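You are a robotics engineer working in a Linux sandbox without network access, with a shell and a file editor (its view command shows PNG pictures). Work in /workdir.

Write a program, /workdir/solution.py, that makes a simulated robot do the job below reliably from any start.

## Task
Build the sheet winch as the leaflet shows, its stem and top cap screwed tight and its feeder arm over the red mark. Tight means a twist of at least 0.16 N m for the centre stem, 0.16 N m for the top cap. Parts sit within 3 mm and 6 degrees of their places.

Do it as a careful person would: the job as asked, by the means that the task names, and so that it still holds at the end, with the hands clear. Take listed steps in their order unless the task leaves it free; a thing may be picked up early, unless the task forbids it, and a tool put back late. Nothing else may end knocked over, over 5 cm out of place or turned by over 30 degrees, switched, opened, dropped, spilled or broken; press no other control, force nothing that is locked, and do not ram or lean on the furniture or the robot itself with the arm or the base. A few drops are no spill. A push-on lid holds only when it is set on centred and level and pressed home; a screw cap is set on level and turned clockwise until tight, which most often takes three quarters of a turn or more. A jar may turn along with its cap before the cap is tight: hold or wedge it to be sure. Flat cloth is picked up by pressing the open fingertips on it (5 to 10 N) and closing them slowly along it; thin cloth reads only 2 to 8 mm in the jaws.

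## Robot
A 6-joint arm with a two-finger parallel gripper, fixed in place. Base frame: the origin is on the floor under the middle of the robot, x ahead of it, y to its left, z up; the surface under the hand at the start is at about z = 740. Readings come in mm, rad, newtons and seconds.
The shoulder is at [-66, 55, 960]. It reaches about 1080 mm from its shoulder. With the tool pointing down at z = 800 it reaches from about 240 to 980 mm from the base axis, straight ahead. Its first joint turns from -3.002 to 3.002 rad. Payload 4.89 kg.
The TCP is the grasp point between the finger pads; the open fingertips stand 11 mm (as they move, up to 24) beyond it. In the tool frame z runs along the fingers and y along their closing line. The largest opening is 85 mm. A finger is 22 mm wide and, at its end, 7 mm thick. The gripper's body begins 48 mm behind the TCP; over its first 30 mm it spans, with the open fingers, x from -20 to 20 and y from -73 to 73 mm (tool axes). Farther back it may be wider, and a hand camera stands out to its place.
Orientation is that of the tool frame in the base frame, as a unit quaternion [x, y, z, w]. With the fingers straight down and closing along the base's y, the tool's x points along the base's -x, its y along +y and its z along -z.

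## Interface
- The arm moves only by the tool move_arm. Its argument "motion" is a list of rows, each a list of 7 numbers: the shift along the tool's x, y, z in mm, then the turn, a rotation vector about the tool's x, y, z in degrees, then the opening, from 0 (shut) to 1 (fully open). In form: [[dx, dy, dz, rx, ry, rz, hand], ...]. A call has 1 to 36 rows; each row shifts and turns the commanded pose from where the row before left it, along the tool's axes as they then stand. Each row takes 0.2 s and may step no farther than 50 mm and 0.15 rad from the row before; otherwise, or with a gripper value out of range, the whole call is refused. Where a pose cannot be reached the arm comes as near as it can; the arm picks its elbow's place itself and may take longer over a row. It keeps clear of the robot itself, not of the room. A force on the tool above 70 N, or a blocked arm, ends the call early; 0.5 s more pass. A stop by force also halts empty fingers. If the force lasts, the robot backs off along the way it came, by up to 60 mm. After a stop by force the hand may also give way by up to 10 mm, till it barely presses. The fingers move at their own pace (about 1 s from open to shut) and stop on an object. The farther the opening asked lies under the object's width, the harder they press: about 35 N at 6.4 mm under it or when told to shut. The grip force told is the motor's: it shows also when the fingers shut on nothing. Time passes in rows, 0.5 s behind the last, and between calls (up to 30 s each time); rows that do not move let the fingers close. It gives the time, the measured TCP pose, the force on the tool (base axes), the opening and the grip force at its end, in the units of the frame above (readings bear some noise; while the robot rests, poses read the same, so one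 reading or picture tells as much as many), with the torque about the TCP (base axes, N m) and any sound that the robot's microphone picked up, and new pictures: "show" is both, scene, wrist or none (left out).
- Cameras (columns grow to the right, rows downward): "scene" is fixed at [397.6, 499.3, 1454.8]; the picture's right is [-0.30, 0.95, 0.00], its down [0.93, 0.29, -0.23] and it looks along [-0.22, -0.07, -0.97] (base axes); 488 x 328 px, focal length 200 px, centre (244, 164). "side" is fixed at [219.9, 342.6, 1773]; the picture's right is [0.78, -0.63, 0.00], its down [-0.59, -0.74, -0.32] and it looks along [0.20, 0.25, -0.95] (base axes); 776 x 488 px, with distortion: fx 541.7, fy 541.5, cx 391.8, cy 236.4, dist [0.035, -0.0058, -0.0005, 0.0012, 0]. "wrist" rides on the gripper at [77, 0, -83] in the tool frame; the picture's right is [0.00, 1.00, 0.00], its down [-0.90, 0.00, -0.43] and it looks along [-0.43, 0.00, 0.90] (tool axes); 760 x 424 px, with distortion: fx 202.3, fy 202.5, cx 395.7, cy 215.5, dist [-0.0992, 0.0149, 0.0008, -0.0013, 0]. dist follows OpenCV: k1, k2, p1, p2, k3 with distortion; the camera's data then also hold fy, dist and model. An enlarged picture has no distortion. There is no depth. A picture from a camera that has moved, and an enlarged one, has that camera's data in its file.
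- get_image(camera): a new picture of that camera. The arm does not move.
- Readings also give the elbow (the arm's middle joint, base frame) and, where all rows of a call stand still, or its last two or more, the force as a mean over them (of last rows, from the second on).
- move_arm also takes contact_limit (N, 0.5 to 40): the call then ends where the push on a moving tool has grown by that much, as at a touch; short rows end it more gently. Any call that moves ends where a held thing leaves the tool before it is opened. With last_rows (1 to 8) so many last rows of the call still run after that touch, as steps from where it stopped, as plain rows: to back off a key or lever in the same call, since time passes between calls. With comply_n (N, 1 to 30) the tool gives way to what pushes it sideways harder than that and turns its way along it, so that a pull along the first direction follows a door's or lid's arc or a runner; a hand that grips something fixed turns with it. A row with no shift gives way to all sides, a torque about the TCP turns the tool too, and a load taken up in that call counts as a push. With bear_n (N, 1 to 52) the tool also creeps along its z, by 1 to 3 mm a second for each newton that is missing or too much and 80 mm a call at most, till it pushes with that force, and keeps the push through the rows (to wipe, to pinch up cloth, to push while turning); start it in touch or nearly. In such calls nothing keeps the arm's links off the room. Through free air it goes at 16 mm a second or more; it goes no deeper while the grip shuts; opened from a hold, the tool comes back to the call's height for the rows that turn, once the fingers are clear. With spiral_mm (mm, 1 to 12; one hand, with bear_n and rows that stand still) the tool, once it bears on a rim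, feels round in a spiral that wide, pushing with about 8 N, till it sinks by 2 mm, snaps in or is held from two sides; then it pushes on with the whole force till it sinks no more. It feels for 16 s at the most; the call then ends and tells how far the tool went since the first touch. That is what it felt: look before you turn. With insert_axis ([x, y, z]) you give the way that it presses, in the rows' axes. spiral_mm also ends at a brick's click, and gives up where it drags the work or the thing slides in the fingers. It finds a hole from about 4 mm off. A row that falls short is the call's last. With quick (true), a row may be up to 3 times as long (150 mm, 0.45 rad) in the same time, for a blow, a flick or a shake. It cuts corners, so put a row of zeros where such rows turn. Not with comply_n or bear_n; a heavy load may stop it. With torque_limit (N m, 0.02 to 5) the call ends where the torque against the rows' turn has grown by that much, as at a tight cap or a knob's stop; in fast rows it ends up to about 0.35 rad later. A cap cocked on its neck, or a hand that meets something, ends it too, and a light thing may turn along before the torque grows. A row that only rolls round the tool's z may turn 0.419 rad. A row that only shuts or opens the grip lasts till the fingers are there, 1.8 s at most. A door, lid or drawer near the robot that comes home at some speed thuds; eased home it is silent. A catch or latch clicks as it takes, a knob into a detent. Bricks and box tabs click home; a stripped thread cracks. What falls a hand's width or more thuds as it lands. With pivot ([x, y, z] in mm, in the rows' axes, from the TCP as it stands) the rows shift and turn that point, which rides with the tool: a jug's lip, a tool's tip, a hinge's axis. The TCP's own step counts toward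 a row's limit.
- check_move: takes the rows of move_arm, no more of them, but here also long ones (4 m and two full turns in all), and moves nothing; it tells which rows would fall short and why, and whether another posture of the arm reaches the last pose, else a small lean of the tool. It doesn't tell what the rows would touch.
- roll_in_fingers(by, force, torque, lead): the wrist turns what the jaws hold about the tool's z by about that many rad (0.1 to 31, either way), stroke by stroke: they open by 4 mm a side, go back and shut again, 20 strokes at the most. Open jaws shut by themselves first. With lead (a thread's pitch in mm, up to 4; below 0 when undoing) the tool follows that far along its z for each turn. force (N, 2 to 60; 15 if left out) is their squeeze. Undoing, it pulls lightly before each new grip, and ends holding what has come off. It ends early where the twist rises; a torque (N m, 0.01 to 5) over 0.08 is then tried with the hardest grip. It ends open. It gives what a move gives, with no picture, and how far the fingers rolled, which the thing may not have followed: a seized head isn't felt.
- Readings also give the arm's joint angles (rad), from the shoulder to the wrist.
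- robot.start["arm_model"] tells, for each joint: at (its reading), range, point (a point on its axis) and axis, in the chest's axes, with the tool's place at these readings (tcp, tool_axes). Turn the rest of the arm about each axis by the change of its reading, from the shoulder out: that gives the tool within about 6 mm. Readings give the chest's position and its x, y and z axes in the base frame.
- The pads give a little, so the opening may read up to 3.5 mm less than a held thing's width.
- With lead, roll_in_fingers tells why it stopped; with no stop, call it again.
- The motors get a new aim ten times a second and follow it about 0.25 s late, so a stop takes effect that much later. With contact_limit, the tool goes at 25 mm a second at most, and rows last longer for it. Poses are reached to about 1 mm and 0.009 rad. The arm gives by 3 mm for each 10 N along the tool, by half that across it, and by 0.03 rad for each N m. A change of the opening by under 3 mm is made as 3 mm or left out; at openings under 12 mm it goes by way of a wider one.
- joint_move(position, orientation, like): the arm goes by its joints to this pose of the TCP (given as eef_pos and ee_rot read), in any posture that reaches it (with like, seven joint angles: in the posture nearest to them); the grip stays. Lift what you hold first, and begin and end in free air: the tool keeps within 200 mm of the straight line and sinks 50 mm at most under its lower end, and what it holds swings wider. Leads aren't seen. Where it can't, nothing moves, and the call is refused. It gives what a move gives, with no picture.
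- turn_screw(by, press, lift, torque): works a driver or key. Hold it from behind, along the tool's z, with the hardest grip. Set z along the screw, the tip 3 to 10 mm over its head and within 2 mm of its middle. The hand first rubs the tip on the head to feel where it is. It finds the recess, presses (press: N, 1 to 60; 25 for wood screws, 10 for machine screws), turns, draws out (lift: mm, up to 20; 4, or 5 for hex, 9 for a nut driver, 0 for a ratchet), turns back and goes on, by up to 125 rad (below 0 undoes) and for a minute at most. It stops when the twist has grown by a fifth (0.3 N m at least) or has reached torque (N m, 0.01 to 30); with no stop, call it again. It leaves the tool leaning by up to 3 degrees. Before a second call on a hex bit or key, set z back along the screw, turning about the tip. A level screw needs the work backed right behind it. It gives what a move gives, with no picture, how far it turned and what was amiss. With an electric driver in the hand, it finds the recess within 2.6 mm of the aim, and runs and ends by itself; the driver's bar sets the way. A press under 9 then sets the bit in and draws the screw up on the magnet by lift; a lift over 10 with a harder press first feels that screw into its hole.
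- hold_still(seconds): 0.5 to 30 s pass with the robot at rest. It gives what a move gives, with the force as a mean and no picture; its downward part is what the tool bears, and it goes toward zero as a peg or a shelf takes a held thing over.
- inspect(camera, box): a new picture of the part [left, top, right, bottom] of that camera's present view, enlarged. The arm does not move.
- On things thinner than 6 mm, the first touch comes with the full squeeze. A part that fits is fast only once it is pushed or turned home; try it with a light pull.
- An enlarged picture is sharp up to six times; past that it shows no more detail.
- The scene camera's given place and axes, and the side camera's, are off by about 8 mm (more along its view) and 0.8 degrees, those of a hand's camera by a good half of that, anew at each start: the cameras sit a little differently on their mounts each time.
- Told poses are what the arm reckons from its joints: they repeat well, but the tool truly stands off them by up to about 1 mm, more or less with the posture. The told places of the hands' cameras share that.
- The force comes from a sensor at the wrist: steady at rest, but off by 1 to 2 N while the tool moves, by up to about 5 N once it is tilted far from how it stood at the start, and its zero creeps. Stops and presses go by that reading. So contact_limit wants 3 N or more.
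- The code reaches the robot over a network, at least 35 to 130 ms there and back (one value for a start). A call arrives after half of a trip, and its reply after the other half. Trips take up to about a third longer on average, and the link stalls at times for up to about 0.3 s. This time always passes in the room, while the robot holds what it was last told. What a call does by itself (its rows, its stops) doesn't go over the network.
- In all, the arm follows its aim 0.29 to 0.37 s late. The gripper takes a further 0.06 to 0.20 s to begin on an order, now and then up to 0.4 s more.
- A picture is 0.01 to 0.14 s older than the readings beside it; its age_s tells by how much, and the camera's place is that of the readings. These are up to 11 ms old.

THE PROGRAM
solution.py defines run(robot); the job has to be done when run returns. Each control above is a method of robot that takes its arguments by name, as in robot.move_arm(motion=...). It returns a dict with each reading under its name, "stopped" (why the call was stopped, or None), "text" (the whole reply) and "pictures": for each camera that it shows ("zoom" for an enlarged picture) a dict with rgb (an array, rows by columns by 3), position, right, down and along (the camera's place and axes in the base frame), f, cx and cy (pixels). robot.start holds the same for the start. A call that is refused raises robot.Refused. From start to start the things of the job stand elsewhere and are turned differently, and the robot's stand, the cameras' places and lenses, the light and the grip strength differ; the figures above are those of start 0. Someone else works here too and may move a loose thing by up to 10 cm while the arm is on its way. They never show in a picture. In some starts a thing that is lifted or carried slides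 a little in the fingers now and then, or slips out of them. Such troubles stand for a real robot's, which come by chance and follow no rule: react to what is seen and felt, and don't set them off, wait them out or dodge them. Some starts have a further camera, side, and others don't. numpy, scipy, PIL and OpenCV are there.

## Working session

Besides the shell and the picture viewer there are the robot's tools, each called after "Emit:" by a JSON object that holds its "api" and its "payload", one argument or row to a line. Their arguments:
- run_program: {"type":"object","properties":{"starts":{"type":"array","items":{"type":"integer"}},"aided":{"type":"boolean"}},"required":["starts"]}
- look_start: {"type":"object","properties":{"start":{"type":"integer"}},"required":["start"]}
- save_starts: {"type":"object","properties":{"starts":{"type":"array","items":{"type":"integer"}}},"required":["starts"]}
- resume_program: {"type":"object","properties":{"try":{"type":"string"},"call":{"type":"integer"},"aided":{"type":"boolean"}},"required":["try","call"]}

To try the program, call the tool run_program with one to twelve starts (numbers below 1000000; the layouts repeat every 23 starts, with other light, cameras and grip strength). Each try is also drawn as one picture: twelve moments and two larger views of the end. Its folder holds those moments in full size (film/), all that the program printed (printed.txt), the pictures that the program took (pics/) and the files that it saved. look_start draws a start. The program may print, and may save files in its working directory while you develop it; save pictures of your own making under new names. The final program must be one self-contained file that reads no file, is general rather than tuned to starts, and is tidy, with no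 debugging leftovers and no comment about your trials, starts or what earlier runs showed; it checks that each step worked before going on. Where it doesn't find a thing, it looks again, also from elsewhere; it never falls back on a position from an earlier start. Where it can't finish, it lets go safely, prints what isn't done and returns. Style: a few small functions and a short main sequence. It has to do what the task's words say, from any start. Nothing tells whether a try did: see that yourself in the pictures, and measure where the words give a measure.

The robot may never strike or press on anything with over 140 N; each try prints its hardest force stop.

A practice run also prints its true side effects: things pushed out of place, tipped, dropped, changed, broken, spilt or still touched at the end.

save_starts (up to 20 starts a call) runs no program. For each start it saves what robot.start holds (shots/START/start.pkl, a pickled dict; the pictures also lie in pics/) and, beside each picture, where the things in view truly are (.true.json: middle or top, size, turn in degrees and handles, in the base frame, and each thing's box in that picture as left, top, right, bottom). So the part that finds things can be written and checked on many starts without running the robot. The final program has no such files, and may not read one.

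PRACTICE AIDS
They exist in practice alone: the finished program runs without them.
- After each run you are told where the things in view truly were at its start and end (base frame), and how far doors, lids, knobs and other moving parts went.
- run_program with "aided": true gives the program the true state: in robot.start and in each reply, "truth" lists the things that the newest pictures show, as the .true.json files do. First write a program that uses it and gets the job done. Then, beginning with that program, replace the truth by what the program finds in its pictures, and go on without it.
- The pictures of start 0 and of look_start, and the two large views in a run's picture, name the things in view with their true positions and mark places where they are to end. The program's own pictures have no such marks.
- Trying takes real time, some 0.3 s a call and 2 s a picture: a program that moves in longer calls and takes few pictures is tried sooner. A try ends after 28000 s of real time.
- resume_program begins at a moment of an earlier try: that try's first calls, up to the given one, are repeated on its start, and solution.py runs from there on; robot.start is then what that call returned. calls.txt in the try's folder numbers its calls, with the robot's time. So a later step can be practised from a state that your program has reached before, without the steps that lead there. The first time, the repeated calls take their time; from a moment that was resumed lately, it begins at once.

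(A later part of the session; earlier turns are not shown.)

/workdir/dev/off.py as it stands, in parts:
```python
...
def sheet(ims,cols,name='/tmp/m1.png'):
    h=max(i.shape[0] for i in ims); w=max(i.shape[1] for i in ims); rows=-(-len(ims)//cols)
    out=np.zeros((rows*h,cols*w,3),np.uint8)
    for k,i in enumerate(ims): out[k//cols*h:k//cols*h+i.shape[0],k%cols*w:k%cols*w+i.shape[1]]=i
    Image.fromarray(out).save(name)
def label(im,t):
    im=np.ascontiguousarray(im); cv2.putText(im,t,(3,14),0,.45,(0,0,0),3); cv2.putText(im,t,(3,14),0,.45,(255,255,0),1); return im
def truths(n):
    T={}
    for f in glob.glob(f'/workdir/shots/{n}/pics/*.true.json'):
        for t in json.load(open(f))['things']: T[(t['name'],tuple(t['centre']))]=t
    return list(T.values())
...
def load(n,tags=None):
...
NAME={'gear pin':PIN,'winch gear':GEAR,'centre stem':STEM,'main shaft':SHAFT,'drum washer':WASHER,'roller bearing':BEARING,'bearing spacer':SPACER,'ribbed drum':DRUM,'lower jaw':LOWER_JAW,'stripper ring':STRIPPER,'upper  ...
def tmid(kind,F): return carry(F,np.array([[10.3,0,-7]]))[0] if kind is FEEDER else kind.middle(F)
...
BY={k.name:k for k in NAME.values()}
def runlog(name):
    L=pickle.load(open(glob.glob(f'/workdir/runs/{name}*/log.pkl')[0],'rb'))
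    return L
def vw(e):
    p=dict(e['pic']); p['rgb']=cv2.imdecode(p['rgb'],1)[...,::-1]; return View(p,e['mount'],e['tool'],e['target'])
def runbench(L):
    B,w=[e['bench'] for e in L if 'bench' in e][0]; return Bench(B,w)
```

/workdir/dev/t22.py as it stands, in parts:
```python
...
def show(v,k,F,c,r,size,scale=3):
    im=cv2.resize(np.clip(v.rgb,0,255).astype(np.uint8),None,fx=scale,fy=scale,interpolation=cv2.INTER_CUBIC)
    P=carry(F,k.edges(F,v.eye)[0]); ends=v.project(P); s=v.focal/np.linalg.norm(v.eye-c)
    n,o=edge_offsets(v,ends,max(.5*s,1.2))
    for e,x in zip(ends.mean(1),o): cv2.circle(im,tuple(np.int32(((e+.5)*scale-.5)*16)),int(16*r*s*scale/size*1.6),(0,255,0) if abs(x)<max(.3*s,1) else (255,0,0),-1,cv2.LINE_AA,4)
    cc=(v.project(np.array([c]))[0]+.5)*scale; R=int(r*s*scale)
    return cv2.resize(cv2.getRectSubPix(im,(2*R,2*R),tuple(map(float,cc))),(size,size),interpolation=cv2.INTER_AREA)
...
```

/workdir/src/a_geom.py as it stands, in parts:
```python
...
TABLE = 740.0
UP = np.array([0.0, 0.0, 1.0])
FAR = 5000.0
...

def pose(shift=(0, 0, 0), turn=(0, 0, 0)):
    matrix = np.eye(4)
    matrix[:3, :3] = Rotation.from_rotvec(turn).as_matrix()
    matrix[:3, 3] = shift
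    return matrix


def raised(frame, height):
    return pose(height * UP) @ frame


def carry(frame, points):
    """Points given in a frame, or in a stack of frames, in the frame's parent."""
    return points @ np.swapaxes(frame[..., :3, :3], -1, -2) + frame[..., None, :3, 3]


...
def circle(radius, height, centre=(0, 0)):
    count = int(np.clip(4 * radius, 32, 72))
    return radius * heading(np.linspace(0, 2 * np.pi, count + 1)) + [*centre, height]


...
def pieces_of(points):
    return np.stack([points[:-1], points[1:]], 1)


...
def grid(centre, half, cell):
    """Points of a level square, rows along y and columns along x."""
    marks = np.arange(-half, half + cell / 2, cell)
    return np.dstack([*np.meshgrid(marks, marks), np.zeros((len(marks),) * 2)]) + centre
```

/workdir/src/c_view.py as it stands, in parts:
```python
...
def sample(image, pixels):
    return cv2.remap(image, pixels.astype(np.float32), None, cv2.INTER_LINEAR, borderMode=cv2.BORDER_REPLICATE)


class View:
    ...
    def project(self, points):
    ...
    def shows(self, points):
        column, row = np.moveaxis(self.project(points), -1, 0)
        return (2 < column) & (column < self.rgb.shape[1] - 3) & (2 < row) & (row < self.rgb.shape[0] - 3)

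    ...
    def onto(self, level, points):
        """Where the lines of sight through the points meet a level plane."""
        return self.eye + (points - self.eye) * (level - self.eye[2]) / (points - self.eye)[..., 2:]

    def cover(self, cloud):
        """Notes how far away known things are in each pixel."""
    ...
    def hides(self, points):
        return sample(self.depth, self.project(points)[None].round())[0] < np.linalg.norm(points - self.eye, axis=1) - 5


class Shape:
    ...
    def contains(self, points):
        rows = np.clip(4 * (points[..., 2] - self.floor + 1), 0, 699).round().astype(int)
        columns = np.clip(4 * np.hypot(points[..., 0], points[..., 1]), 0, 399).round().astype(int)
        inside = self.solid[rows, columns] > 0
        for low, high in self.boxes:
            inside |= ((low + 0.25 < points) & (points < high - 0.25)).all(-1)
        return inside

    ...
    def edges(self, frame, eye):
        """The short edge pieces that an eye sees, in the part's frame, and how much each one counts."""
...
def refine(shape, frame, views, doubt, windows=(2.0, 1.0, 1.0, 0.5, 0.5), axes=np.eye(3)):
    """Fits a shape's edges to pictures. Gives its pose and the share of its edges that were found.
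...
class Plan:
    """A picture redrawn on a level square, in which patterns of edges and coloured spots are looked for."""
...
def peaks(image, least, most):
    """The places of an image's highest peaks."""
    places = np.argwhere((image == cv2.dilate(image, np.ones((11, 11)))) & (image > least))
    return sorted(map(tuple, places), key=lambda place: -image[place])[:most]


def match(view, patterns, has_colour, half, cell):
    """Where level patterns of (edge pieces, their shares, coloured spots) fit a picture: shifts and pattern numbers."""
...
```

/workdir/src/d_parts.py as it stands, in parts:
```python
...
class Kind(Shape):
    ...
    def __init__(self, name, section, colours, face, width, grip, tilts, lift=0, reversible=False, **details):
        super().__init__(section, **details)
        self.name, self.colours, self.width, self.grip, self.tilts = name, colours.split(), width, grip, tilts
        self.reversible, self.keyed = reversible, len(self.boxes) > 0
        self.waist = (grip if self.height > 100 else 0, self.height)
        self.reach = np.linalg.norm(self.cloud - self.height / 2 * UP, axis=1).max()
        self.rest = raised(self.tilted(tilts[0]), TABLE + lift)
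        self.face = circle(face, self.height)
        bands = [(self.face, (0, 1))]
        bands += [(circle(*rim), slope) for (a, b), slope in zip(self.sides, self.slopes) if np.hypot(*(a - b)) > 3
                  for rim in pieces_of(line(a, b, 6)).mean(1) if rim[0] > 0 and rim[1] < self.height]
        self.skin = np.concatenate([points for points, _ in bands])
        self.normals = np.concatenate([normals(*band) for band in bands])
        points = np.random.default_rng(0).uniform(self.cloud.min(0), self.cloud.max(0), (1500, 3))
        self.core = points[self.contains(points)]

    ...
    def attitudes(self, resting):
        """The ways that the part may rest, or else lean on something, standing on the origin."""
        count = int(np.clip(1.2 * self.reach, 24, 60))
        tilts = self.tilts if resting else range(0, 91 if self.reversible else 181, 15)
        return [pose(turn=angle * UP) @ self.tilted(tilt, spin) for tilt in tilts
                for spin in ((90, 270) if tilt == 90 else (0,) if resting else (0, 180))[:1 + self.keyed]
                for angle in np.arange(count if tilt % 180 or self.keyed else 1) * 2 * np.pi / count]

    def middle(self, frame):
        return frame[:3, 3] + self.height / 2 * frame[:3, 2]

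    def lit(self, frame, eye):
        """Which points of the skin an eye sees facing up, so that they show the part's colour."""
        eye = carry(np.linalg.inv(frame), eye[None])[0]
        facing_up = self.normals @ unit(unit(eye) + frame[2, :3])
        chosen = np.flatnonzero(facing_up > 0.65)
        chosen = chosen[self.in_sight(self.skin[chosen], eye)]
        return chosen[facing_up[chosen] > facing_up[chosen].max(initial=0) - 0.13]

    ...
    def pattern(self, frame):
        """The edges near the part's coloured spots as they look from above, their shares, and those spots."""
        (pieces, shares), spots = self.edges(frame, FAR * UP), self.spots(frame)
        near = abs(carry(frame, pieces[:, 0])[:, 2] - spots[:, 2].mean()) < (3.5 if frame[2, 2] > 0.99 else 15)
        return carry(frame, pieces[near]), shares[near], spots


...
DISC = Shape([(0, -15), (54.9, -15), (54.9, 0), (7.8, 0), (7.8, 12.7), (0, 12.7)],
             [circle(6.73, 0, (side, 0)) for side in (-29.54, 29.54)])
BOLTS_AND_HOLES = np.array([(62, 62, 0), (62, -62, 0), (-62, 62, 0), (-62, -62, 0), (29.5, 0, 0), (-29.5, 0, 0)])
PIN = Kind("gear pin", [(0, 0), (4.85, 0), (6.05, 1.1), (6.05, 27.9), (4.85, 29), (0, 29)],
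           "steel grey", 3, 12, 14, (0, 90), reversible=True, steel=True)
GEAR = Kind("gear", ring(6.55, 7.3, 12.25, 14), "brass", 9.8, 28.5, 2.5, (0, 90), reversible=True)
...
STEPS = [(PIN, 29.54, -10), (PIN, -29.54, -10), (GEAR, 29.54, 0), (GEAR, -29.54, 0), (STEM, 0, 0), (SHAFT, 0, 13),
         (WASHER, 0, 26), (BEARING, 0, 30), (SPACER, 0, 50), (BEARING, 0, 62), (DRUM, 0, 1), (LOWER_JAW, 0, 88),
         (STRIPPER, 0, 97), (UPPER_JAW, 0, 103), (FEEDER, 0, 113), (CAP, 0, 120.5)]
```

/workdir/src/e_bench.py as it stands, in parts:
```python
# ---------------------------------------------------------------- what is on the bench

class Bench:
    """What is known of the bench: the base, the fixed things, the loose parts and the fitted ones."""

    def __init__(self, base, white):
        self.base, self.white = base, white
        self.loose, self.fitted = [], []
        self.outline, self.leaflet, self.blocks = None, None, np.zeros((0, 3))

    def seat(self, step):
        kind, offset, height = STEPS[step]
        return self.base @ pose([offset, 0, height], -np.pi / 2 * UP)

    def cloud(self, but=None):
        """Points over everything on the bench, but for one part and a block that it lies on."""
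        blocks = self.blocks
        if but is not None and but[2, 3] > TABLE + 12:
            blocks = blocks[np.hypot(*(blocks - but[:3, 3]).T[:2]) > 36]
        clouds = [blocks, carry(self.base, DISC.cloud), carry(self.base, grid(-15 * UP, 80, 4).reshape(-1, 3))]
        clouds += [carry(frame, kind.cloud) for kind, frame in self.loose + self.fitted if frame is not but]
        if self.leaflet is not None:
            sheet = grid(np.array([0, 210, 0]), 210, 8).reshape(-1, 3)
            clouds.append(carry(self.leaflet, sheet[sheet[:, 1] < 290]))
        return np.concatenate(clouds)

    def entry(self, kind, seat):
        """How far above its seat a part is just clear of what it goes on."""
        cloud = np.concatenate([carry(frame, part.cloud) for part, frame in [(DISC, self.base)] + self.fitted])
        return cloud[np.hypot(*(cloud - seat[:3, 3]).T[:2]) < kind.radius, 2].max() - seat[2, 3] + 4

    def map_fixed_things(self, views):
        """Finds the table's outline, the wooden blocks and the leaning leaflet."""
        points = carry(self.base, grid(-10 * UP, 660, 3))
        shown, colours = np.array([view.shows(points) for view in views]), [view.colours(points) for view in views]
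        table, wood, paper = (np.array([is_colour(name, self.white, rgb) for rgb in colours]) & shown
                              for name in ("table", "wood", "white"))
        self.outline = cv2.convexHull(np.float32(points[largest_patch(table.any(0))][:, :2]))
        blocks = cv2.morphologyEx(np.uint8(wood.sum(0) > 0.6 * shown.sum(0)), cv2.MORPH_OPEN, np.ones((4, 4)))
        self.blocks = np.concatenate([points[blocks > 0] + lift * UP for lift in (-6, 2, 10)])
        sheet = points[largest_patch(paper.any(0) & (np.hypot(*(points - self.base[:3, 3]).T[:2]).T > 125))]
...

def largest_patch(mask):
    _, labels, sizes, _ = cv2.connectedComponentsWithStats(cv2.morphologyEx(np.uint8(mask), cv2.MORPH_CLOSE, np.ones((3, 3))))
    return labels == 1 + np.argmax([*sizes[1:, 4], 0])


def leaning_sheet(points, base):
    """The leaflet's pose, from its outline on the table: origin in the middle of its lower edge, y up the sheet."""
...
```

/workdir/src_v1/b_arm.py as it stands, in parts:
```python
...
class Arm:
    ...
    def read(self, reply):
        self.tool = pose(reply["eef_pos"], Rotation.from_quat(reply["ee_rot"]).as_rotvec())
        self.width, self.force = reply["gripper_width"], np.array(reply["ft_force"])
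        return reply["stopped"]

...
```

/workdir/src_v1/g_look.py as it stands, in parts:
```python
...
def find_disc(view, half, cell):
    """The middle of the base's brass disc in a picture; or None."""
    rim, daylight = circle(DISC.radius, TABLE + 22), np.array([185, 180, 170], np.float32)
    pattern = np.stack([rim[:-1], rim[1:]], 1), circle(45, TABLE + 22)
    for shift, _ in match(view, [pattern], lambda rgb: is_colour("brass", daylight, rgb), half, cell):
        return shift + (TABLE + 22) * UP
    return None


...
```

View /workdir/start0/pics/000_side.png

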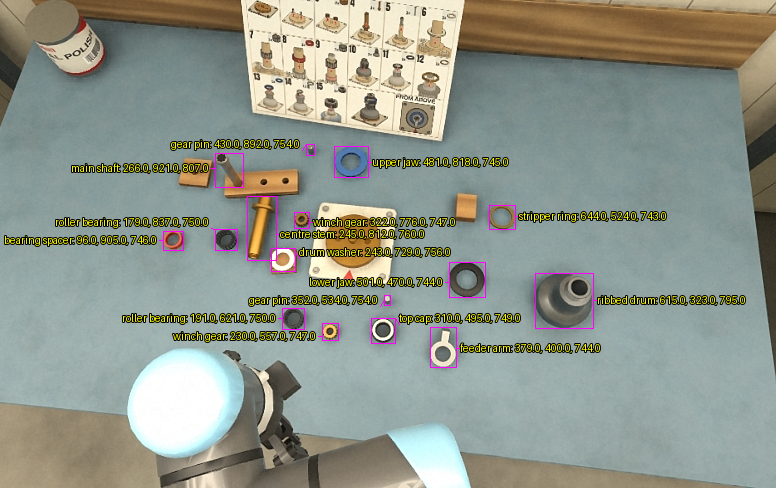

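```bash
cd /workdir && ls runs/014_start9 runs/014_start9/film | head -40; cat runs/014_start9/printed.txt | cut -c1-220 | head -120; cat dev/t22.py
```

```text
runs/014_start9:
calls.txt
film
film.png
log.pkl
pics
printed.txt
solution.py

runs/014_start9/film:
00_0s.png
01_20s.png
02_35s.png
03_81s.png
04_104s.png
05_117s.png
06_139s.png
07_159s.png
08_189s.png
09_223s.png
10_266s.png
11_324s.png
[    5    10] base [587.2 105.1 762. ]
[   30    49] calibrated [589.3 109.5 762. ] -89.93 [ 0.5  1.7 -3.3] [0.0, 0.59, 0.24]
[   49   157] survey missing [] leaflet True
[   81   188] == 0 gear pin at [671.4 547.5 753.4] tilt 0 true-est [0.6 0.5 0.6] tilt 0 yaw 113.0 z [740.0, 769.0]
[   98   214]   picked lean 0.1 open 26 w 12.0 roll 0.04 grasp [ 0.5  0.1 38. ] score 0.49 true-est [ 0.6  0.1 -0.5] tilt 0 yaw 113.0 z [740.0, 769.0]
[  104   227]   in hand: moved [-0.7 -0.5 -0.6] lean -2.7 share 0.27/0.46 true-est [0.  0.3 0.6] tilt 0 yaw -10.0 z [782.0, 811.0]
[  113   242]     stop: stopped in row 6: touch F [0.  0.2 0.7] T [0.0, -0.04, 0.01] z 789.0 w 11.6 
[  114   244]   released z 789.0 F [0.1 0.  0.8]
[  119   252]   check 0.79 [-0.2  0.1  1.5] [-0.2  0.5 -0. ] true-est [ 0.6  0.1 -0.5] tilt 0 yaw -10.0 z [752.0, 781.0]
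[  124   259] == 1 gear pin at [739.9 205.  754.3] tilt 0 true-est [ 1.1  1.  -0.3] tilt 0 yaw 7.0 z [740.0, 769.0]
[  134   276]   picked lean -0.1 open 26 w 11.6 roll -0.07 grasp [-0.2 -0.2 38.1] score 0.58 true-est [ 1.2  1.  -1.2] tilt 0 yaw 7.0 z [740.0, 769.0]
[  139   287]   in hand: moved [-0.8  0.3 -0.5] lean -0.5 share 0.80/0.80 true-est [-0.   0.1 -0.2] tilt 0 yaw 82.0 z [781.0, 810.0]
[  142   293]     stop: stopped in row 6: touch F [ 0.  -0.2  1.2] T [0.03, -0.04, 0.01] z 789.7 w 11.6 
[  143   294]   released z 789.7 F [-0.2 -0.2  0.8]
[  148   301]   check 0.86 [-0.2  0.4  0.7] [ 0.1  0.7 -0. ] true-est [ 0.7 -0.  -0.5] tilt 0 yaw 83.0 z [752.0, 781.0]
[  152   305] == 2 gear at [633.1 400.6 747.6] tilt 0 true-est [ 0.9  0.4 -0.6] tilt 0 yaw -109.0 z [740.0, 754.0]
[  165   325]   picked lean 0.1 open 42.5 w 28.4 roll -1.5 grasp [ 0.3 -0.1 27.4] score 0.73 true-est [ 0.9  0.3 -0.8] tilt 0 yaw -109.0 z [740.0, 754.0]
[  170   335]   in hand: moved [0.2 0.3 0.1] lean 1.2 share 0.72/0.72 true-est [ 0.2 -0.6 -0.7] tilt 0 yaw -139.0 z [800.0, 814.0]
[  178   349]     stop: stopped in row 9: touch F [ 0.3 -0.1  0.8] T [0.0, 0.02, 0.02] z 789.9 w 28.4 
[  180   350]   released z 790.0 F [0.2 0.3 1. ]
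[  185   359]   check 0.74 [-0.5  0.1  0. ] [ 0.2 -1.3 -0. ] true-est [1.6 0.1 0. ] tilt 0 yaw -139.0 z [762.0, 776.0]
[  189   364] == 3 gear at [580.7 496.  748. ] tilt 0 true-est [ 1.3 -0.  -1. ] tilt 0 yaw -170.0 z [740.0, 754.0]
[  204   381]   picked lean 0.0 open 42.5 w 28.4 roll 0.05 grasp [-0.1  0.5 26.3] score 0.76 true-est [ 1.1  0.  -0.4] tilt 0 yaw -170.0 z [740.0, 754.0]
[  205   383]     stop: stopped in row 4: the held thing left the tool; the commanded pose is now the measured one F [-0.1  0.2  0.3] T [-0.04, 0.0, 0.01] z 923.7 w 16.4 
[  205   383] !! TROUBLE the arm was stopped on its way
the arm was stopped on its way
[  206   384]   released z 924.2 F [0.3 0.1 0.6]
[  226   447] survey missing [] leaflet True
[  272   535] survey missing [] leaflet True
[  298   559] == 3 gear at [634.1 424.7 747.9] tilt 0 true-est [-74.1 101.3   6.1] tilt 90 yaw -143.0 z [736.0, 773.0]
[  303   566] !! TROUBLE the gear is not where it was
the gear is not where it was
[  306   571] == 3 gear at [634.  424.5 748.6] tilt 0 true-est [-74.  101.5   5.4] tilt 90 yaw -143.0 z [736.0, 773.0]
[  310   579] !! TROUBLE the gear is not where it was
the gear is not where it was
[  313   583] == 3 gear at [633.6 424.6 749.3] tilt 0 true-est [-73.6 101.4   4.7] tilt 90 yaw -143.0 z [736.0, 773.0]
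[  317   591] !! TROUBLE the gear is not where it was
the gear is not where it was
[  320   594] == 3 gear at [633.7 424.5 749.7] tilt 0 true-est [-73.7 101.5   4.3] tilt 90 yaw -143.0 z [736.0, 773.0]
[  324   601] !! TROUBLE the gear is not where it was
the gear is not where it was



............................................................................................................................................................................................................................
[  324   601] end 3
# show found/not-found edges at pose from truth + yaw scan
exec(open('dev/off.py').read())
D=pickle.load(open('data/close.pkl','rb'))
def truepose(k,t,V):
    best=None
    for spin in ((0,90,180,270) if k.keyed else (0,)):
      for a in np.radians(range(0,360,8)):
        F=pose(turn=a*UP)@k.tilted(t['tilt'],spin); F=pose(np.array(t['centre'])+[0,0,1]-tmid(k,F))@F
        G,sh=refine(k,F,V,[.7,.7,.7,.01,.01,.08],(3,2,1,.5))
        sh*=0.3+Bench(*d['bench']).colour_share(k,G,V)
        if best is None or sh>best[0]: best=(sh,G)
    return best[1]
def show(v,k,F,c,r,size,scale=3):
    im=cv2.resize(np.clip(v.rgb,0,255).astype(np.uint8),None,fx=scale,fy=scale,interpolation=cv2.INTER_CUBIC)
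    P=carry(F,k.edges(F,v.eye)[0]); ends=v.project(P); s=v.focal/np.linalg.norm(v.eye-c)
    n,o=edge_offsets(v,ends,max(.5*s,1.2))
    for e,x in zip(ends.mean(1),o): cv2.circle(im,tuple(np.int32(((e+.5)*scale-.5)*16)),int(16*r*s*scale/size*1.6),(0,255,0) if abs(x)<max(.3*s,1) else (255,0,0),-1,cv2.LINE_AA,4)
    cc=(v.project(np.array([c]))[0]+.5)*scale; R=int(r*s*scale)
    return cv2.resize(cv2.getRectSubPix(im,(2*R,2*R),tuple(map(float,cc))),(size,size),interpolation=cv2.INTER_AREA)
if __name__=='__main__':
  ims=[]
  try: TP=pickle.load(open('data/close_true.pkl','rb'))
  except: TP={}
  for i in map(int,sys.argv[1].split(',')):
    d=D[i]; t=d['truth']; k=NAME[t['name']]; V=[vw(e) for e in d['views']]
    if i not in TP or len(sys.argv)>4: TP[i]=truepose(k,t,V)
    F=refine(k,TP[i],V,[.7,.7,.7,.01,.01,.03],(2,1,.5))[0]
    for v in V: ims.append(label(show(v,k,F,np.array(t['centre'],float),k.reach*.95+3,int(sys.argv[2])),f"{i} col {Bench(*d['bench']).colour_share(k,F,[v]):.2f}"))
  pickle.dump(TP,open('data/close_true.pkl','wb'))
  sheet(ims,int(sys.argv[3]))
```

```bash
cd /workdir && cat > dev/t23.py <<'EOF'
exec(open('dev/off.py').read())
for n in range(12):
    B=pickle.load(open(f'/workdir/data/cal{n}.pkl','rb'))[0]
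    T=truths(n)
    print(n,B[:2,3].round(),round(np.degrees(np.arctan2(B[1,0],B[0,0]))),[(t['name'],carry(np.linalg.inv(B),np.array([t['centre']],float))[0].round().tolist(),t.get('size')) for t in T if t['name'] not in NAME])
EOF
python dev/t23.py | cut -c1-600; grep -h "check" runs/014_start*/printed.txt | grep -n "" | awk 'NR%1==0' | tail -0; for r in runs/014_start*; do grep -A12 "== 14" $r/printed.txt | grep check | head -1 | cut -c1-150; done
```

```text
0 [375. 673.] -45 []
1 [482. 496.] -45 []
2 [481. 566.] -45 []
3 [339. 494.] -45 []
4 [411. 494.] -45 []
5 [304. 601.] -46 []
6 [374. 602.] -45 []
7 [444. 460.] -45 []
8 [480. 424.] -45 []
9 [589. 109.] -90 []
10 [446. 601.] -45 []
11 [480. 495.] -45 []
[  712  1234]   check 0.59 [-0.3  0.1 -0.3] [-0.2 -0.4 -1.2] true-est [-0.2 -0.3 -1. ] tilt 0 yaw -46.0 z [853.0, 881.0]
[  856  1357]   check 0.56 [-0.2  0.  -0.2] [-0.2 -0.7  1.1] true-est [-0.5  0.7 -1. ] tilt 0 yaw -44.0 z [853.0, 881.0]
[  720  1175]   check 0.60 [-0.3 -0.1 -0.7] [-0.2 -0.3  0.6] true-est [-0.2 -0.8 -1. ] tilt 0 yaw -44.0 z [853.0, 881.0]
[  713  1146]   check 0.60 [-0.5 -0.2 -0.1] [-0.2 -0.1  0.4] true-est [ 0.9  0.8 -1. ] tilt 0 yaw -45.0 z [853.0, 881.0]
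[  797  1279]   check 0.58 [ 0.1 -0.2 -0.2] [ 0.4 -0.1  2.6] true-est [-0.5  0.9 -1. ] tilt 0 yaw -42.0 z [853.0, 881.0]
[  916  1427]   check 0.57 [-0.6 -0.4 -0.3] [ 0.1 -0.2  0.6] true-est [ 1.3 -0.2 -1. ] tilt 0 yaw -44.0 z [853.0, 881.0]
[  798  1344]   check 0.63 [-0.5 -0.4 -0.6] [ 0.1  0.3 -0.7] true-est [ 1.4  0.1 -1. ] tilt 0 yaw -46.0 z [853.0, 881.0]
```

```bash
cd /workdir && python - <<'EOF'
exec(open('dev/off.py').read())
ims=[]
for n in range(12):
    f=glob.glob(f'shots/{n}/pics/*scene.png')[0]
    ims.append(label(np.array(Image.open(f).convert('RGB')),str(n)))
sheet(ims,4)
EOF
```

```text
(no output)
```

View /tmp/m1.png

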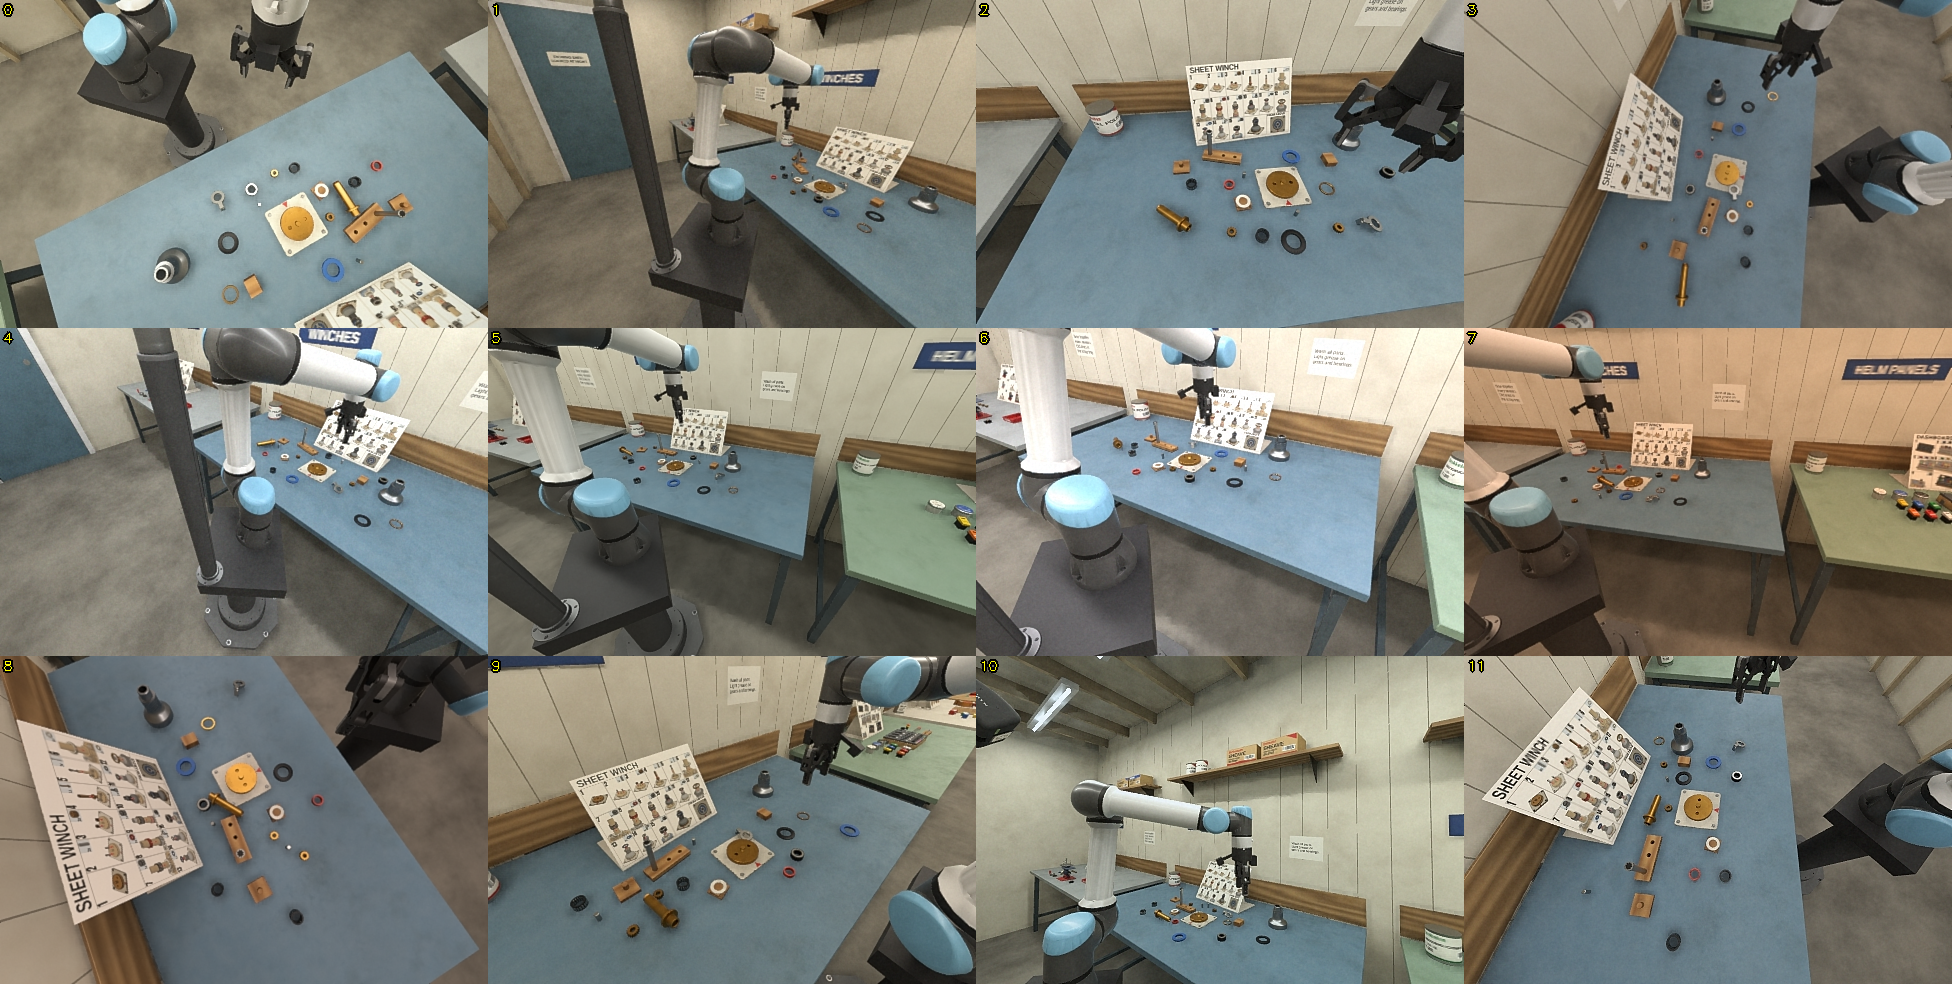

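```bash
cd /workdir && python - <<'EOF'
import re
s=open('src/e_bench.py').read()
head='''# ---------------------------------------------------------------- what is on the bench

class Bench:
    """What is known of the bench: the base, the fixed things, and the loose and fitted parts as (kind, pose)."""

    def __init__(self, base, white):
        self.base, self.white = base, white
        self.loose, self.fitted = [], []
        self.outline, self.leaflet, self.blocks = None, None, np.zeros((0, 3))

    def seat(self, step):
        _, offset, height = STEPS[step]
        return self.base @ pose([offset, 0, height], -np.pi / 2 * UP)

    def missing(self):
        """The kinds of the parts whose place is not known."""
        kinds = [kind for kind, *_ in STEPS]
        for kind, _ in self.loose + self.fitted:
            kinds.remove(kind)
        return kinds

    def take(self, kind):
        """Takes a loose part of this kind off the list and gives its pose; None if one of them is missing."""
        if kind in self.missing():
            return None
        return self.loose.pop([other for other, _ in self.loose].index(kind))[1]

    def solids(self, but=None):
        """Points over the base and the parts."""
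        parts = [(DISC, self.base)] + self.loose + self.fitted
        return np.concatenate([carry(self.base, PLATE)] + [carry(frame, kind.cloud) for kind, frame in parts if frame is not but])

    def cloud(self, but=None):
        """Points over everything on the bench, but for one part and a block that it lies on."""
        clouds = [self.solids(but), self.blocks]
        if but is not None and but[2, 3] > TABLE + 12 and abs(but[2, 2]) > 0.99:
            clouds[1] = self.blocks[apart(self.blocks, but[:3, 3]) > 36]
        if self.leaflet is not None:
            clouds.append(carry(self.leaflet, SHEET))
        return np.concatenate(clouds)

    def entry(self, kind, seat):
        """How far above its seat a part is just clear of what it goes on."""
        cloud = np.concatenate([carry(frame, part.cloud) for part, frame in [(DISC, self.base)] + self.fitted])
        return cloud[apart(cloud, seat[:3, 3]) < kind.radius, 2].max() - seat[2, 3] + 4

    def map_fixed_things(self, views):
        """Finds the table's outline, the wooden blocks and the leaning leaflet."""
        points = carry(self.base, grid(-10 * UP, 660, 3))
        shown, colours = np.array([view.shows(points) for view in views]), [view.colours(points) for view in views]
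        table, wood, paper = (np.array([is_colour(name, self.white, rgb) for rgb in colours]) & shown
                              for name in ("table", "wood", "white"))
        self.outline = cv2.convexHull(np.float32(points[largest_patch(table.any(0))][:, :2]))
        blocks = cv2.morphologyEx(np.uint8(wood.sum(0) > 0.6 * shown.sum(0)), cv2.MORPH_OPEN, np.ones((4, 4)))
        self.blocks = np.concatenate([points[blocks > 0] + lift * UP for lift in (-6, 2, 10)])
        sheet = points[largest_patch(paper.any(0) & (apart(points, self.base[:3, 3]) > 125))]
        if len(sheet) > 3500:
            self.leaflet = leaning_sheet(sheet, self.base)

    def in_the_open(self, point, eye, margin=0):
        """Whether a point is over the table, and the leaflet doesn't hide it from an eye."""
        if cv2.pointPolygonTest(self.outline, point[:2].tolist(), True) < margin:
            return False
        if self.leaflet is None:
            return True
        point, eye = carry(np.linalg.inv(self.leaflet), np.array([point, eye]))
        crossing = eye + (point - eye) * eye[2] / (eye[2] - point[2])
        return point[2] > 5 or abs(crossing[0]) > 215 or crossing[1] < 0

    def clashes(self, kind, frame):
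        """Whether a part at this pose would be inside something else."""
        core = carry(frame, kind.core)
        local = carry(np.linalg.inv(self.base), core)
        inside = (core[:, 2] < TABLE - 1) | ((abs(local[:, :2]).max(1) < 79) & (local[:, 2] < -16)) | DISC.contains(local)
        for other, place in self.loose + self.fitted:
            inside |= other.contains(carry(np.linalg.inv(place), core))
        return inside.mean() > 0.2

    def is_colour(self, name):
        return lambda rgb: is_colour(name, self.white, rgb)

    def colour_share(self, kind, frame, views):
        """The share of the part's upper side that has the right colour in the pictures."""
        spots, right = carry(frame, kind.skin), []
        for view in views:
            top, rest = (self.is_colour(kind.colours[k])(view.colours(spots[None]))[0] for k in (0, -1))
            fits = np.where(np.arange(len(spots)) < len(kind.face), top, rest) & view.shows(spots)
            lit = kind.lit(frame, view.eye)
            right.extend(fits[lit][~view.hides(spots)[lit]])
        return sum(right) / max(len(right), 10)

    def score(self, kind, frame, views, swing=0.02, reach=2):
        """Fits a part near a pose. Gives how well edges and colour agree, and the fitted pose."""
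        windows = (4, 3, 2, 2, 1, 1, 0.5, 0.5)[-2 * reach:]
        frame, share = refine(kind, frame, views, [reach] * 3 + [swing, swing, 0.15], windows)
        return share * self.colour_share(kind, frame, views) ** 2, frame

    def sightings(self, kind, view):
        """Every likely pose of a kind of part that rests as usual, with its score."""
        upright = kind.tilts[0] == 0
        turns = [pose(turn=np.radians(angle) * UP) @ kind.rest for angle in range(0, 360, 360 if upright else 6)]
        patterns = [kind.pattern(turn) for turn in turns]
        for shift, which in match(view, patterns, self.is_colour(kind.colours[0]), 330, 1.25 if upright else 2):
            frame = pose(shift) @ turns[which]
            if self.in_the_open(kind.spots(frame).mean(0), view.eye):
                starts = [frame @ pose(slide * UP) for slide in ((0, -6, 6, -12, 12) if frame[2, 2] < 0.7 else (0,))]
                yield best(self.score(kind, start, [view], *((0, 2) if upright else (0.08, 4))) for start in starts)

    def guesses(self, kind, views, place, resting):
        """Poses of a part that lies any way round near a place, the likeliest first."""
        cell, level, anchor = np.clip(kind.reach / 25, 1, 2), place[2] + 10, place + 8 * UP
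        feet = np.array([grid(place + lift * UP, 45, cell) for lift in range(-8, 24, 3)])
        plans = [Plan(view, view.onto(level, anchor), 2 * kind.reach + 55, cell, self.is_colour(kind.hue)) for view in views]
        cells = [(view.onto(level, np.concatenate(feet)) - plan.points[0, 0])[..., :2] / cell
                 for view, plan in zip(views, plans)]
        found = []
        for attitude in kind.attitudes(resting):
            frame, fit = pose(anchor) @ attitude, np.zeros(feet.shape[:3], np.float32)
            for view, plan, lookup in zip(views, plans, cells):
                pieces, shares = kind.edges(frame, view.eye)
                pieces, spots = (view.onto(level, carry(frame, points)) - view.onto(level, anchor)
                                 for points in (pieces, kind.skin[kind.lit(frame, view.eye)]))
                if len(spots):
                    fit = fit + sample(plan.fit(pieces, shares, spots), lookup).reshape(fit.shape)
            for row, column in peaks(fit.max(0), 0.1, 3):
                lift = fit[:, row, column].argmax()
                found.append((fit[lift, row, column], pose(feet[lift, row, column]) @ attitude))
        return [frame for _, frame in sorted(found, key=lambda guess: -guess[0])]

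    def identify(self, kind, views, place, expected):
        """The score and pose of a part that is as expected, or else lies any way round near a place."""
        for view in views:
            view.cover(self.solids())
        fits = [(0, None)]
        if expected is not None:
            fits += [self.score(kind, raised(expected, lift), views) for lift in (0, 4, 8)]
            if best(fits)[0] > 0.45:
                return best(fits)
        for resting in (True, False):
            starts = self.guesses(kind, views, place, resting)[:12]
            starts += [frame for _, frame in self.sightings(kind, views[0])] if resting else []
            for start in starts:
                score, frame = self.score(kind, start, views, 0 if resting else 0.15, 3)
                if not self.clashes(kind, frame):
                    fits.append((score * (1.25 if resting else 1), frame))
            if best(fits)[0] > 0.7:
                break
        return best(fits)

    def strays(self, kind, views):
        """Places where the pictures show a patch of this kind's colour and no known thing, the likeliest first."""
        found = []
        for view in views:
            view.cover(self.solids())
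            points = grid(view.onto(TABLE + 8, view.target), 330, 1.5)
            unknown = view.shows(points) & (sample(view.depth, view.project(points).round()) == FAR)
            patches = cv2.morphologyEx(np.uint8(self.is_colour(kind.hue)(view.colours(points)) & unknown), cv2.MORPH_OPEN, np.ones((2, 2)))
            count, labels = cv2.connectedComponents(cv2.dilate(patches, np.ones((5, 5))))
            for patch in (points[(labels == label) & (patches > 0)] for label in range(1, count)):
                size = np.log(len(patch) * 1.5 ** 2 / kind.reach ** 2)
                if size > -2 and self.in_the_open(patch.mean(0), view.eye, 5):
                    found.append((abs(size - 0.3), patch.mean(0) - 8 * UP))
        places = []
        for _, place in sorted(found, key=lambda stray: stray[0]):
            if all(apart(place, other) > 30 for other in places):
                places.append(place)
        return places

    def is_free(self, kind, frame):
        """Whether a part can lie there: not where another one is, nor at a bolt or a hole of the base."""
        if kind in (PIN, GEAR) and apart(carry(self.base, BOLTS_AND_HOLES), kind.middle(frame)).min() < 10:
            return False
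        return not any(overlap((kind, frame), part) for part in self.loose + self.fitted)

    def search(self, kinds, views):
        """Adds the best sightings of these kinds to the loose parts."""
        found = [(score, (kind, frame)) for kind in set(kinds) for view in views
                 for score, frame in self.sightings(kind, view) if score > 0.3 and self.is_free(kind, frame)]
        places, claims = [], {}
        for score, part in sorted(found, key=lambda sighting: -sighting[0]):
            if not any(overlap(part, place) for place in places):
                places.append(part)
            claims.setdefault((part[0], [overlap(part, place) for place in places].index(True)), (score, part))
        scores = np.array([[claims.get((kind, k), [0])[0] for k in range(len(places))] for kind in kinds], ndmin=2)
        self.loose += [claims[kinds[row], k][1] for row, k in zip(*linear_sum_assignment(scores, True)) if scores[row, k]]

    def refresh(self, view):
        """Brings the loose parts in the middle of a picture up to date, and looks in it for those that have gone."""
        gone = []
        for index, (kind, frame) in reversed(list(enumerate(self.loose))):
            view.cover(self.solids(but=frame))
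            spots = kind.spots(frame)
            if apart(kind.middle(frame), view.target) < 110 and view.shows(spots).all() and view.hides(spots).mean() < 0.3:
                score, seen = self.score(kind, frame, [view])
                if score > 0.2:
                    self.loose[index] = kind, kind.grounded(seen)
                else:
                    gone.append(self.loose.pop(index)[0])
        self.search(gone, [view])


def best(fits):
    return max(fits, key=lambda fit: fit[0])


def overlap(first, second):
    return apart(first[0].middle(first[1]), second[0].middle(second[1])) < max(first[0].radius, second[0].radius)


'''
s=head+s[s.index('def largest_patch'):]
open('src/e_bench.py','w').write(s)

s=open('src/a_geom.py').read()
s=s.replace('''def pose(shift''','''def apart(first, second):
    """The level distance between points."""
    return np.linalg.norm((first - second)[..., :2], axis=-1)


def pose(shift''',1)
open('src/a_geom.py','w').write(s)

s=open('src/d_parts.py').read()
s=s.replace('''        self.reversible, self.keyed = reversible, len(self.boxes) > 0
''','''        self.hue = "grey" if len(self.colours) > 1 else colours
        self.reversible, self.keyed = reversible, len(self.boxes) > 0
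        self.flip = pose(self.height * UP, [np.pi, 0, 0])
''')
s=s.replace('''    def lit(self''','''    def grounded(self, frame):
        """The pose with the part's lowest point on the table, if it nearly is."""
        gap = carry(frame, self.cloud)[:, 2].min() - TABLE
        return raised(frame, -gap if gap < 2.8 else 0)

    def grasp(self, frame, tool):
        """The tool's pose in the part's frame; a reversible part is held by its top."""
        grasp = np.linalg.inv(frame) @ tool
        return self.flip @ grasp if self.reversible and grasp[2, 2] > 0 else grasp

    def lit(self''')
s=s.replace('''BOLTS_AND_HOLES =''','''PLATE = grid(-15 * UP, 80, 4).reshape(-1, 3)
SHEET = np.array([(x, y, 0) for x in range(-210, 211, 7) for y in range(0, 290, 7)])
BOLTS_AND_HOLES =''')
open('src/d_parts.py','w').write(s)
s=open('src/g_look.py').read()
s=s.replace("pattern = np.stack([rim[:-1], rim[1:]], 1), circle(45, TABLE + 22)","pattern = pieces_of(rim), np.ones(len(rim) - 1), circle(45, TABLE + 22)")
open('src/g_look.py','w').write(s)
EOF
cat > dev/t11.py <<'EOF'
exec(open('dev/off.py').read())
for n in sys.argv[1:]:
    L=runlog(n); b=runbench(L); E=[e for e in L if e['tag']=='survey'][:12]; V=[vw(e) for e in E]
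    T=list({(t['name'],tuple(t['centre'])):t for e in E for t in e['truth'] if t['name'] in NAME}.values())
    t=time.time(); b.map_fixed_things(V); t1=time.time()
    allf=[]; so=b.sightings
    def rec(k,v): r=list(so(k,v)); allf.extend((s,k,F) for s,F in r); return r
    b.sightings=rec
    b.search(b.missing(),V)
    def err(k,F): return min(np.linalg.norm(tmid(k,F)-t['centre']) for t in T if NAME[t['name']] is k)
    print(n,len(T),'missing',[k.name for k in b.missing()],'time',round(t1-t,1),round(time.time()-t1,1),'maxerr',max((round(float(err(k,F)),1),k.name) for k,F in b.loose))
    good={}
    for s,k,F in allf:
        if err(k,F)<6:
            key=(k.name,min(range(len(T)),key=lambda i:np.linalg.norm(tmid(k,F)-T[i]['centre']))); good[key]=max(good.get(key,0),s)
    print('   weakest',[(k[0],round(float(s),2)) for k,s in sorted(good.items(),key=lambda x:x[1])[:3]])
    print('   false',[(k.name,round(float(s),2),carry(np.linalg.inv(b.base),k.middle(F)[None])[0,:2].round().tolist()) for s,k,F in sorted(allf,key=lambda x:-x[0]) if err(k,F)>=6 and s>.3][:5],flush=True)
    pickle.dump((b.outline,b.leaflet,b.blocks,[(k.name,F) for k,F in b.loose]),open(f'data/bench_{n.strip("/")}.pkl','wb'))
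EOF
sed -i 's#runs/{name}\*/log.pkl#runs/{name}/log.pkl#' dev/off.py
export OMP_NUM_THREADS=1; (python dev/t11.py 013_start0 014_start{1,2,3,4,5} > /tmp/a.txt 2>&1 &  python dev/t11.py 014_start{6,7,8,9,10,11} > /tmp/b.txt 2>&1; wait); cat /tmp/a.txt /tmp/b.txt | cut -c1-260
```

```text
013_start0 16 missing [] time 0.9 29.2 maxerr (3.0, 'red spacer')
   weakest [('main shaft', 0.43), ('top cap', 0.65), ('feeder arm', 0.66)]
   false [('feeder arm', 0.66, [-135.0, -53.0]), ('feeder arm', 0.66, [-135.0, -53.0]), ('gear pin', 0.62, [68.0, -60.0]), ('gear pin', 0.54, [-68.0, -60.0]), ('gear pin', 0.53, [454.0, -70.0])]
014_start1 16 missing ['drum'] time 0.7 28.2 maxerr (4.1, 'centre stem')
   weakest [('drum', 0.29), ('main shaft', 0.58), ('top cap', 0.59)]
   false [('drum washer', 0.65, [56.0, -127.0]), ('feeder arm', 0.65, [-134.0, -65.0]), ('feeder arm', 0.63, [-134.0, -64.0]), ('gear pin', 0.55, [66.0, 64.0]), ('gear pin', 0.54, [-67.0, -61.0])]
014_start2 16 missing [] time 0.8 31.3 maxerr (3.7, 'feeder arm')
   weakest [('main shaft', 0.44), ('top cap', 0.63), ('bearing', 0.67)]
   false [('drum washer', 0.9, [407.0, 14.0]), ('drum washer', 0.89, [407.0, 14.0]), ('feeder arm', 0.68, [405.0, 14.0]), ('feeder arm', 0.67, [405.0, 14.0]), ('feeder arm', 0.67, [-149.0, -54.0])]
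014_start3 16 missing [] time 0.7 30.4 maxerr (5.7, 'feeder arm')
   weakest [('top cap', 0.65), ('gear', 0.71), ('gear pin', 0.72)]
   false [('drum washer', 0.78, [-65.0, -44.0]), ('drum washer', 0.77, [-65.0, -44.0]), ('main shaft', 0.7, [-73.0, -26.0]), ('main shaft', 0.66, [-73.0, -26.0]), ('feeder arm', 0.64, [-176.0, -62.0])]
014_start4 16 missing [] time 0.7 29.2 maxerr (429.2, 'main shaft')
   weakest [('main shaft', 0.39), ('bearing', 0.6), ('gear pin', 0.65)]
   false [('drum washer', 0.71, [172.0, -63.0]), ('drum washer', 0.71, [172.0, -63.0]), ('feeder arm', 0.66, [-206.0, -37.0]), ('feeder arm', 0.64, [-209.0, -36.0]), ('feeder arm', 0.62, [-208.0, -36.0])]
014_start5 16 missing [] time 0.7 31.1 maxerr (42.1, 'main shaft')
   weakest [('main shaft', 0.3), ('stripper ring', 0.54), ('gear', 0.62)]
   false [('feeder arm', 0.6, [-123.0, 20.0]), ('feeder arm', 0.57, [-123.0, 20.0]), ('gear pin', 0.57, [-69.0, 62.0]), ('gear pin', 0.56, [369.0, 116.0]), ('gear pin', 0.52, [69.0, 62.0])]
014_start6 16 missing [] time 0.8 30.1 maxerr (6.0, 'centre stem')
   weakest [('main shaft', 0.5), ('drum', 0.6), ('feeder arm', 0.63)]
   false [('feeder arm', 0.64, [-91.0, -124.0]), ('gear pin', 0.62, [69.0, -59.0]), ('gear pin', 0.6, [-57.0, -60.0]), ('drum washer', 0.57, [96.0, -138.0]), ('gear pin', 0.55, [67.0, 67.0])]
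014_start7 16 missing [] time 1.0 27.6 maxerr (3.2, 'red spacer')
   weakest [('main shaft', 0.37), ('gear pin', 0.48), ('bearing', 0.55)]
   false [('gear pin', 0.63, [68.0, -61.0]), ('feeder arm', 0.61, [-174.0, -85.0]), ('feeder arm', 0.61, [-174.0, -84.0]), ('feeder arm', 0.59, [-171.0, -85.0]), ('gear pin', 0.57, [66.0, 65.0])]
014_start8 16 missing [] time 0.7 26.8 maxerr (378.6, 'main shaft')
   weakest [('main shaft', 0.44), ('gear pin', 0.47), ('bearing', 0.62)]
   false [('feeder arm', 0.66, [-164.0, -49.0]), ('feeder arm', 0.62, [-163.0, -47.0]), ('gear pin', 0.56, [-68.0, -61.0]), ('feeder arm', 0.54, [-25.0, 160.0]), ('feeder arm', 0.5, [-160.0, -48.0])]
014_start9 16 missing [] time 0.7 23.6 maxerr (325.7, 'drum')
   weakest [('drum', 0.28), ('gear pin', 0.43), ('main shaft', 0.43)]
   false [('drum washer', 0.95, [64.0, 47.0]), ('drum washer', 0.94, [65.0, 46.0]), ('main shaft', 0.76, [73.0, 39.0]), ('main shaft', 0.75, [73.0, 39.0]), ('feeder arm', 0.62, [-152.0, -56.0])]
014_start10 16 missing [] time 0.7 29.6 maxerr (2.0, 'upper jaw')
   weakest [('main shaft', 0.47), ('gear pin', 0.6), ('top cap', 0.61)]
   false [('drum washer', 0.69, [233.0, -86.0]), ('drum washer', 0.68, [233.0, -85.0]), ('feeder arm', 0.64, [-183.0, -30.0]), ('feeder arm', 0.64, [-183.0, -30.0]), ('feeder arm', 0.6, [-180.0, -30.0])]
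014_start11 16 missing [] time 0.7 27.7 maxerr (5.4, 'centre stem')
   weakest [('main shaft', 0.43), ('gear pin', 0.55), ('top cap', 0.65)]
   false [('drum washer', 0.68, [168.0, -140.0]), ('gear pin', 0.64, [68.0, -61.0]), ('feeder arm', 0.64, [-137.0, -74.0]), ('feeder arm', 0.59, [-136.0, -73.0]), ('gear pin', 0.56, [-67.0, -61.0])]
```

```bash
cd /workdir && cat > dev/t24.py <<'EOF'
exec(open('dev/off.py').read())
src=open('dev/t22.py').read(); exec(src[src.index('def show'):src.index("if __name__")])
ims=[]; k=BY[sys.argv[1]]
for n in sys.argv[2:]:
    L=runlog(n); b=runbench(L); E=[e for e in L if e['tag']=='survey'][:12]; V=[vw(e) for e in E]
    b.outline,b.leaflet,b.blocks,_=pickle.load(open(f'data/bench_{n}.pkl','rb'))
    t=[t for e in E for t in e['truth'] if NAME.get(t['name']) is k][0]; c=np.array(t['centre'],float)
    for v in V:
        if not v.shows(np.array([c+k.height/2*UP]))[0]: continue
        S=[(s,F) for s,F in b.sightings(k,v) if np.linalg.norm(tmid(k,F)-c)<8]
        F=best(S)[1] if S else pose(c-k.height/2*UP)
        G,sh=refine(k,F,[v],[1,1,1,0,0,0])
        ims.append(label(show(v,k,G,c,k.reach+10,300),f"{n[4:]} {len(S)} e{sh:.2f} c{b.colour_share(k,G,[v]):.2f} d{np.linalg.norm(tmid(k,G)-c):.1f}"))
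sheet(ims,6)
EOF
python dev/t24.py drum 014_start{1,9,6} && cp /tmp/m1.png /tmp/m2.png; python dev/t24.py "main shaft" 014_start{4,5,8}
```

```text
(no output)
```

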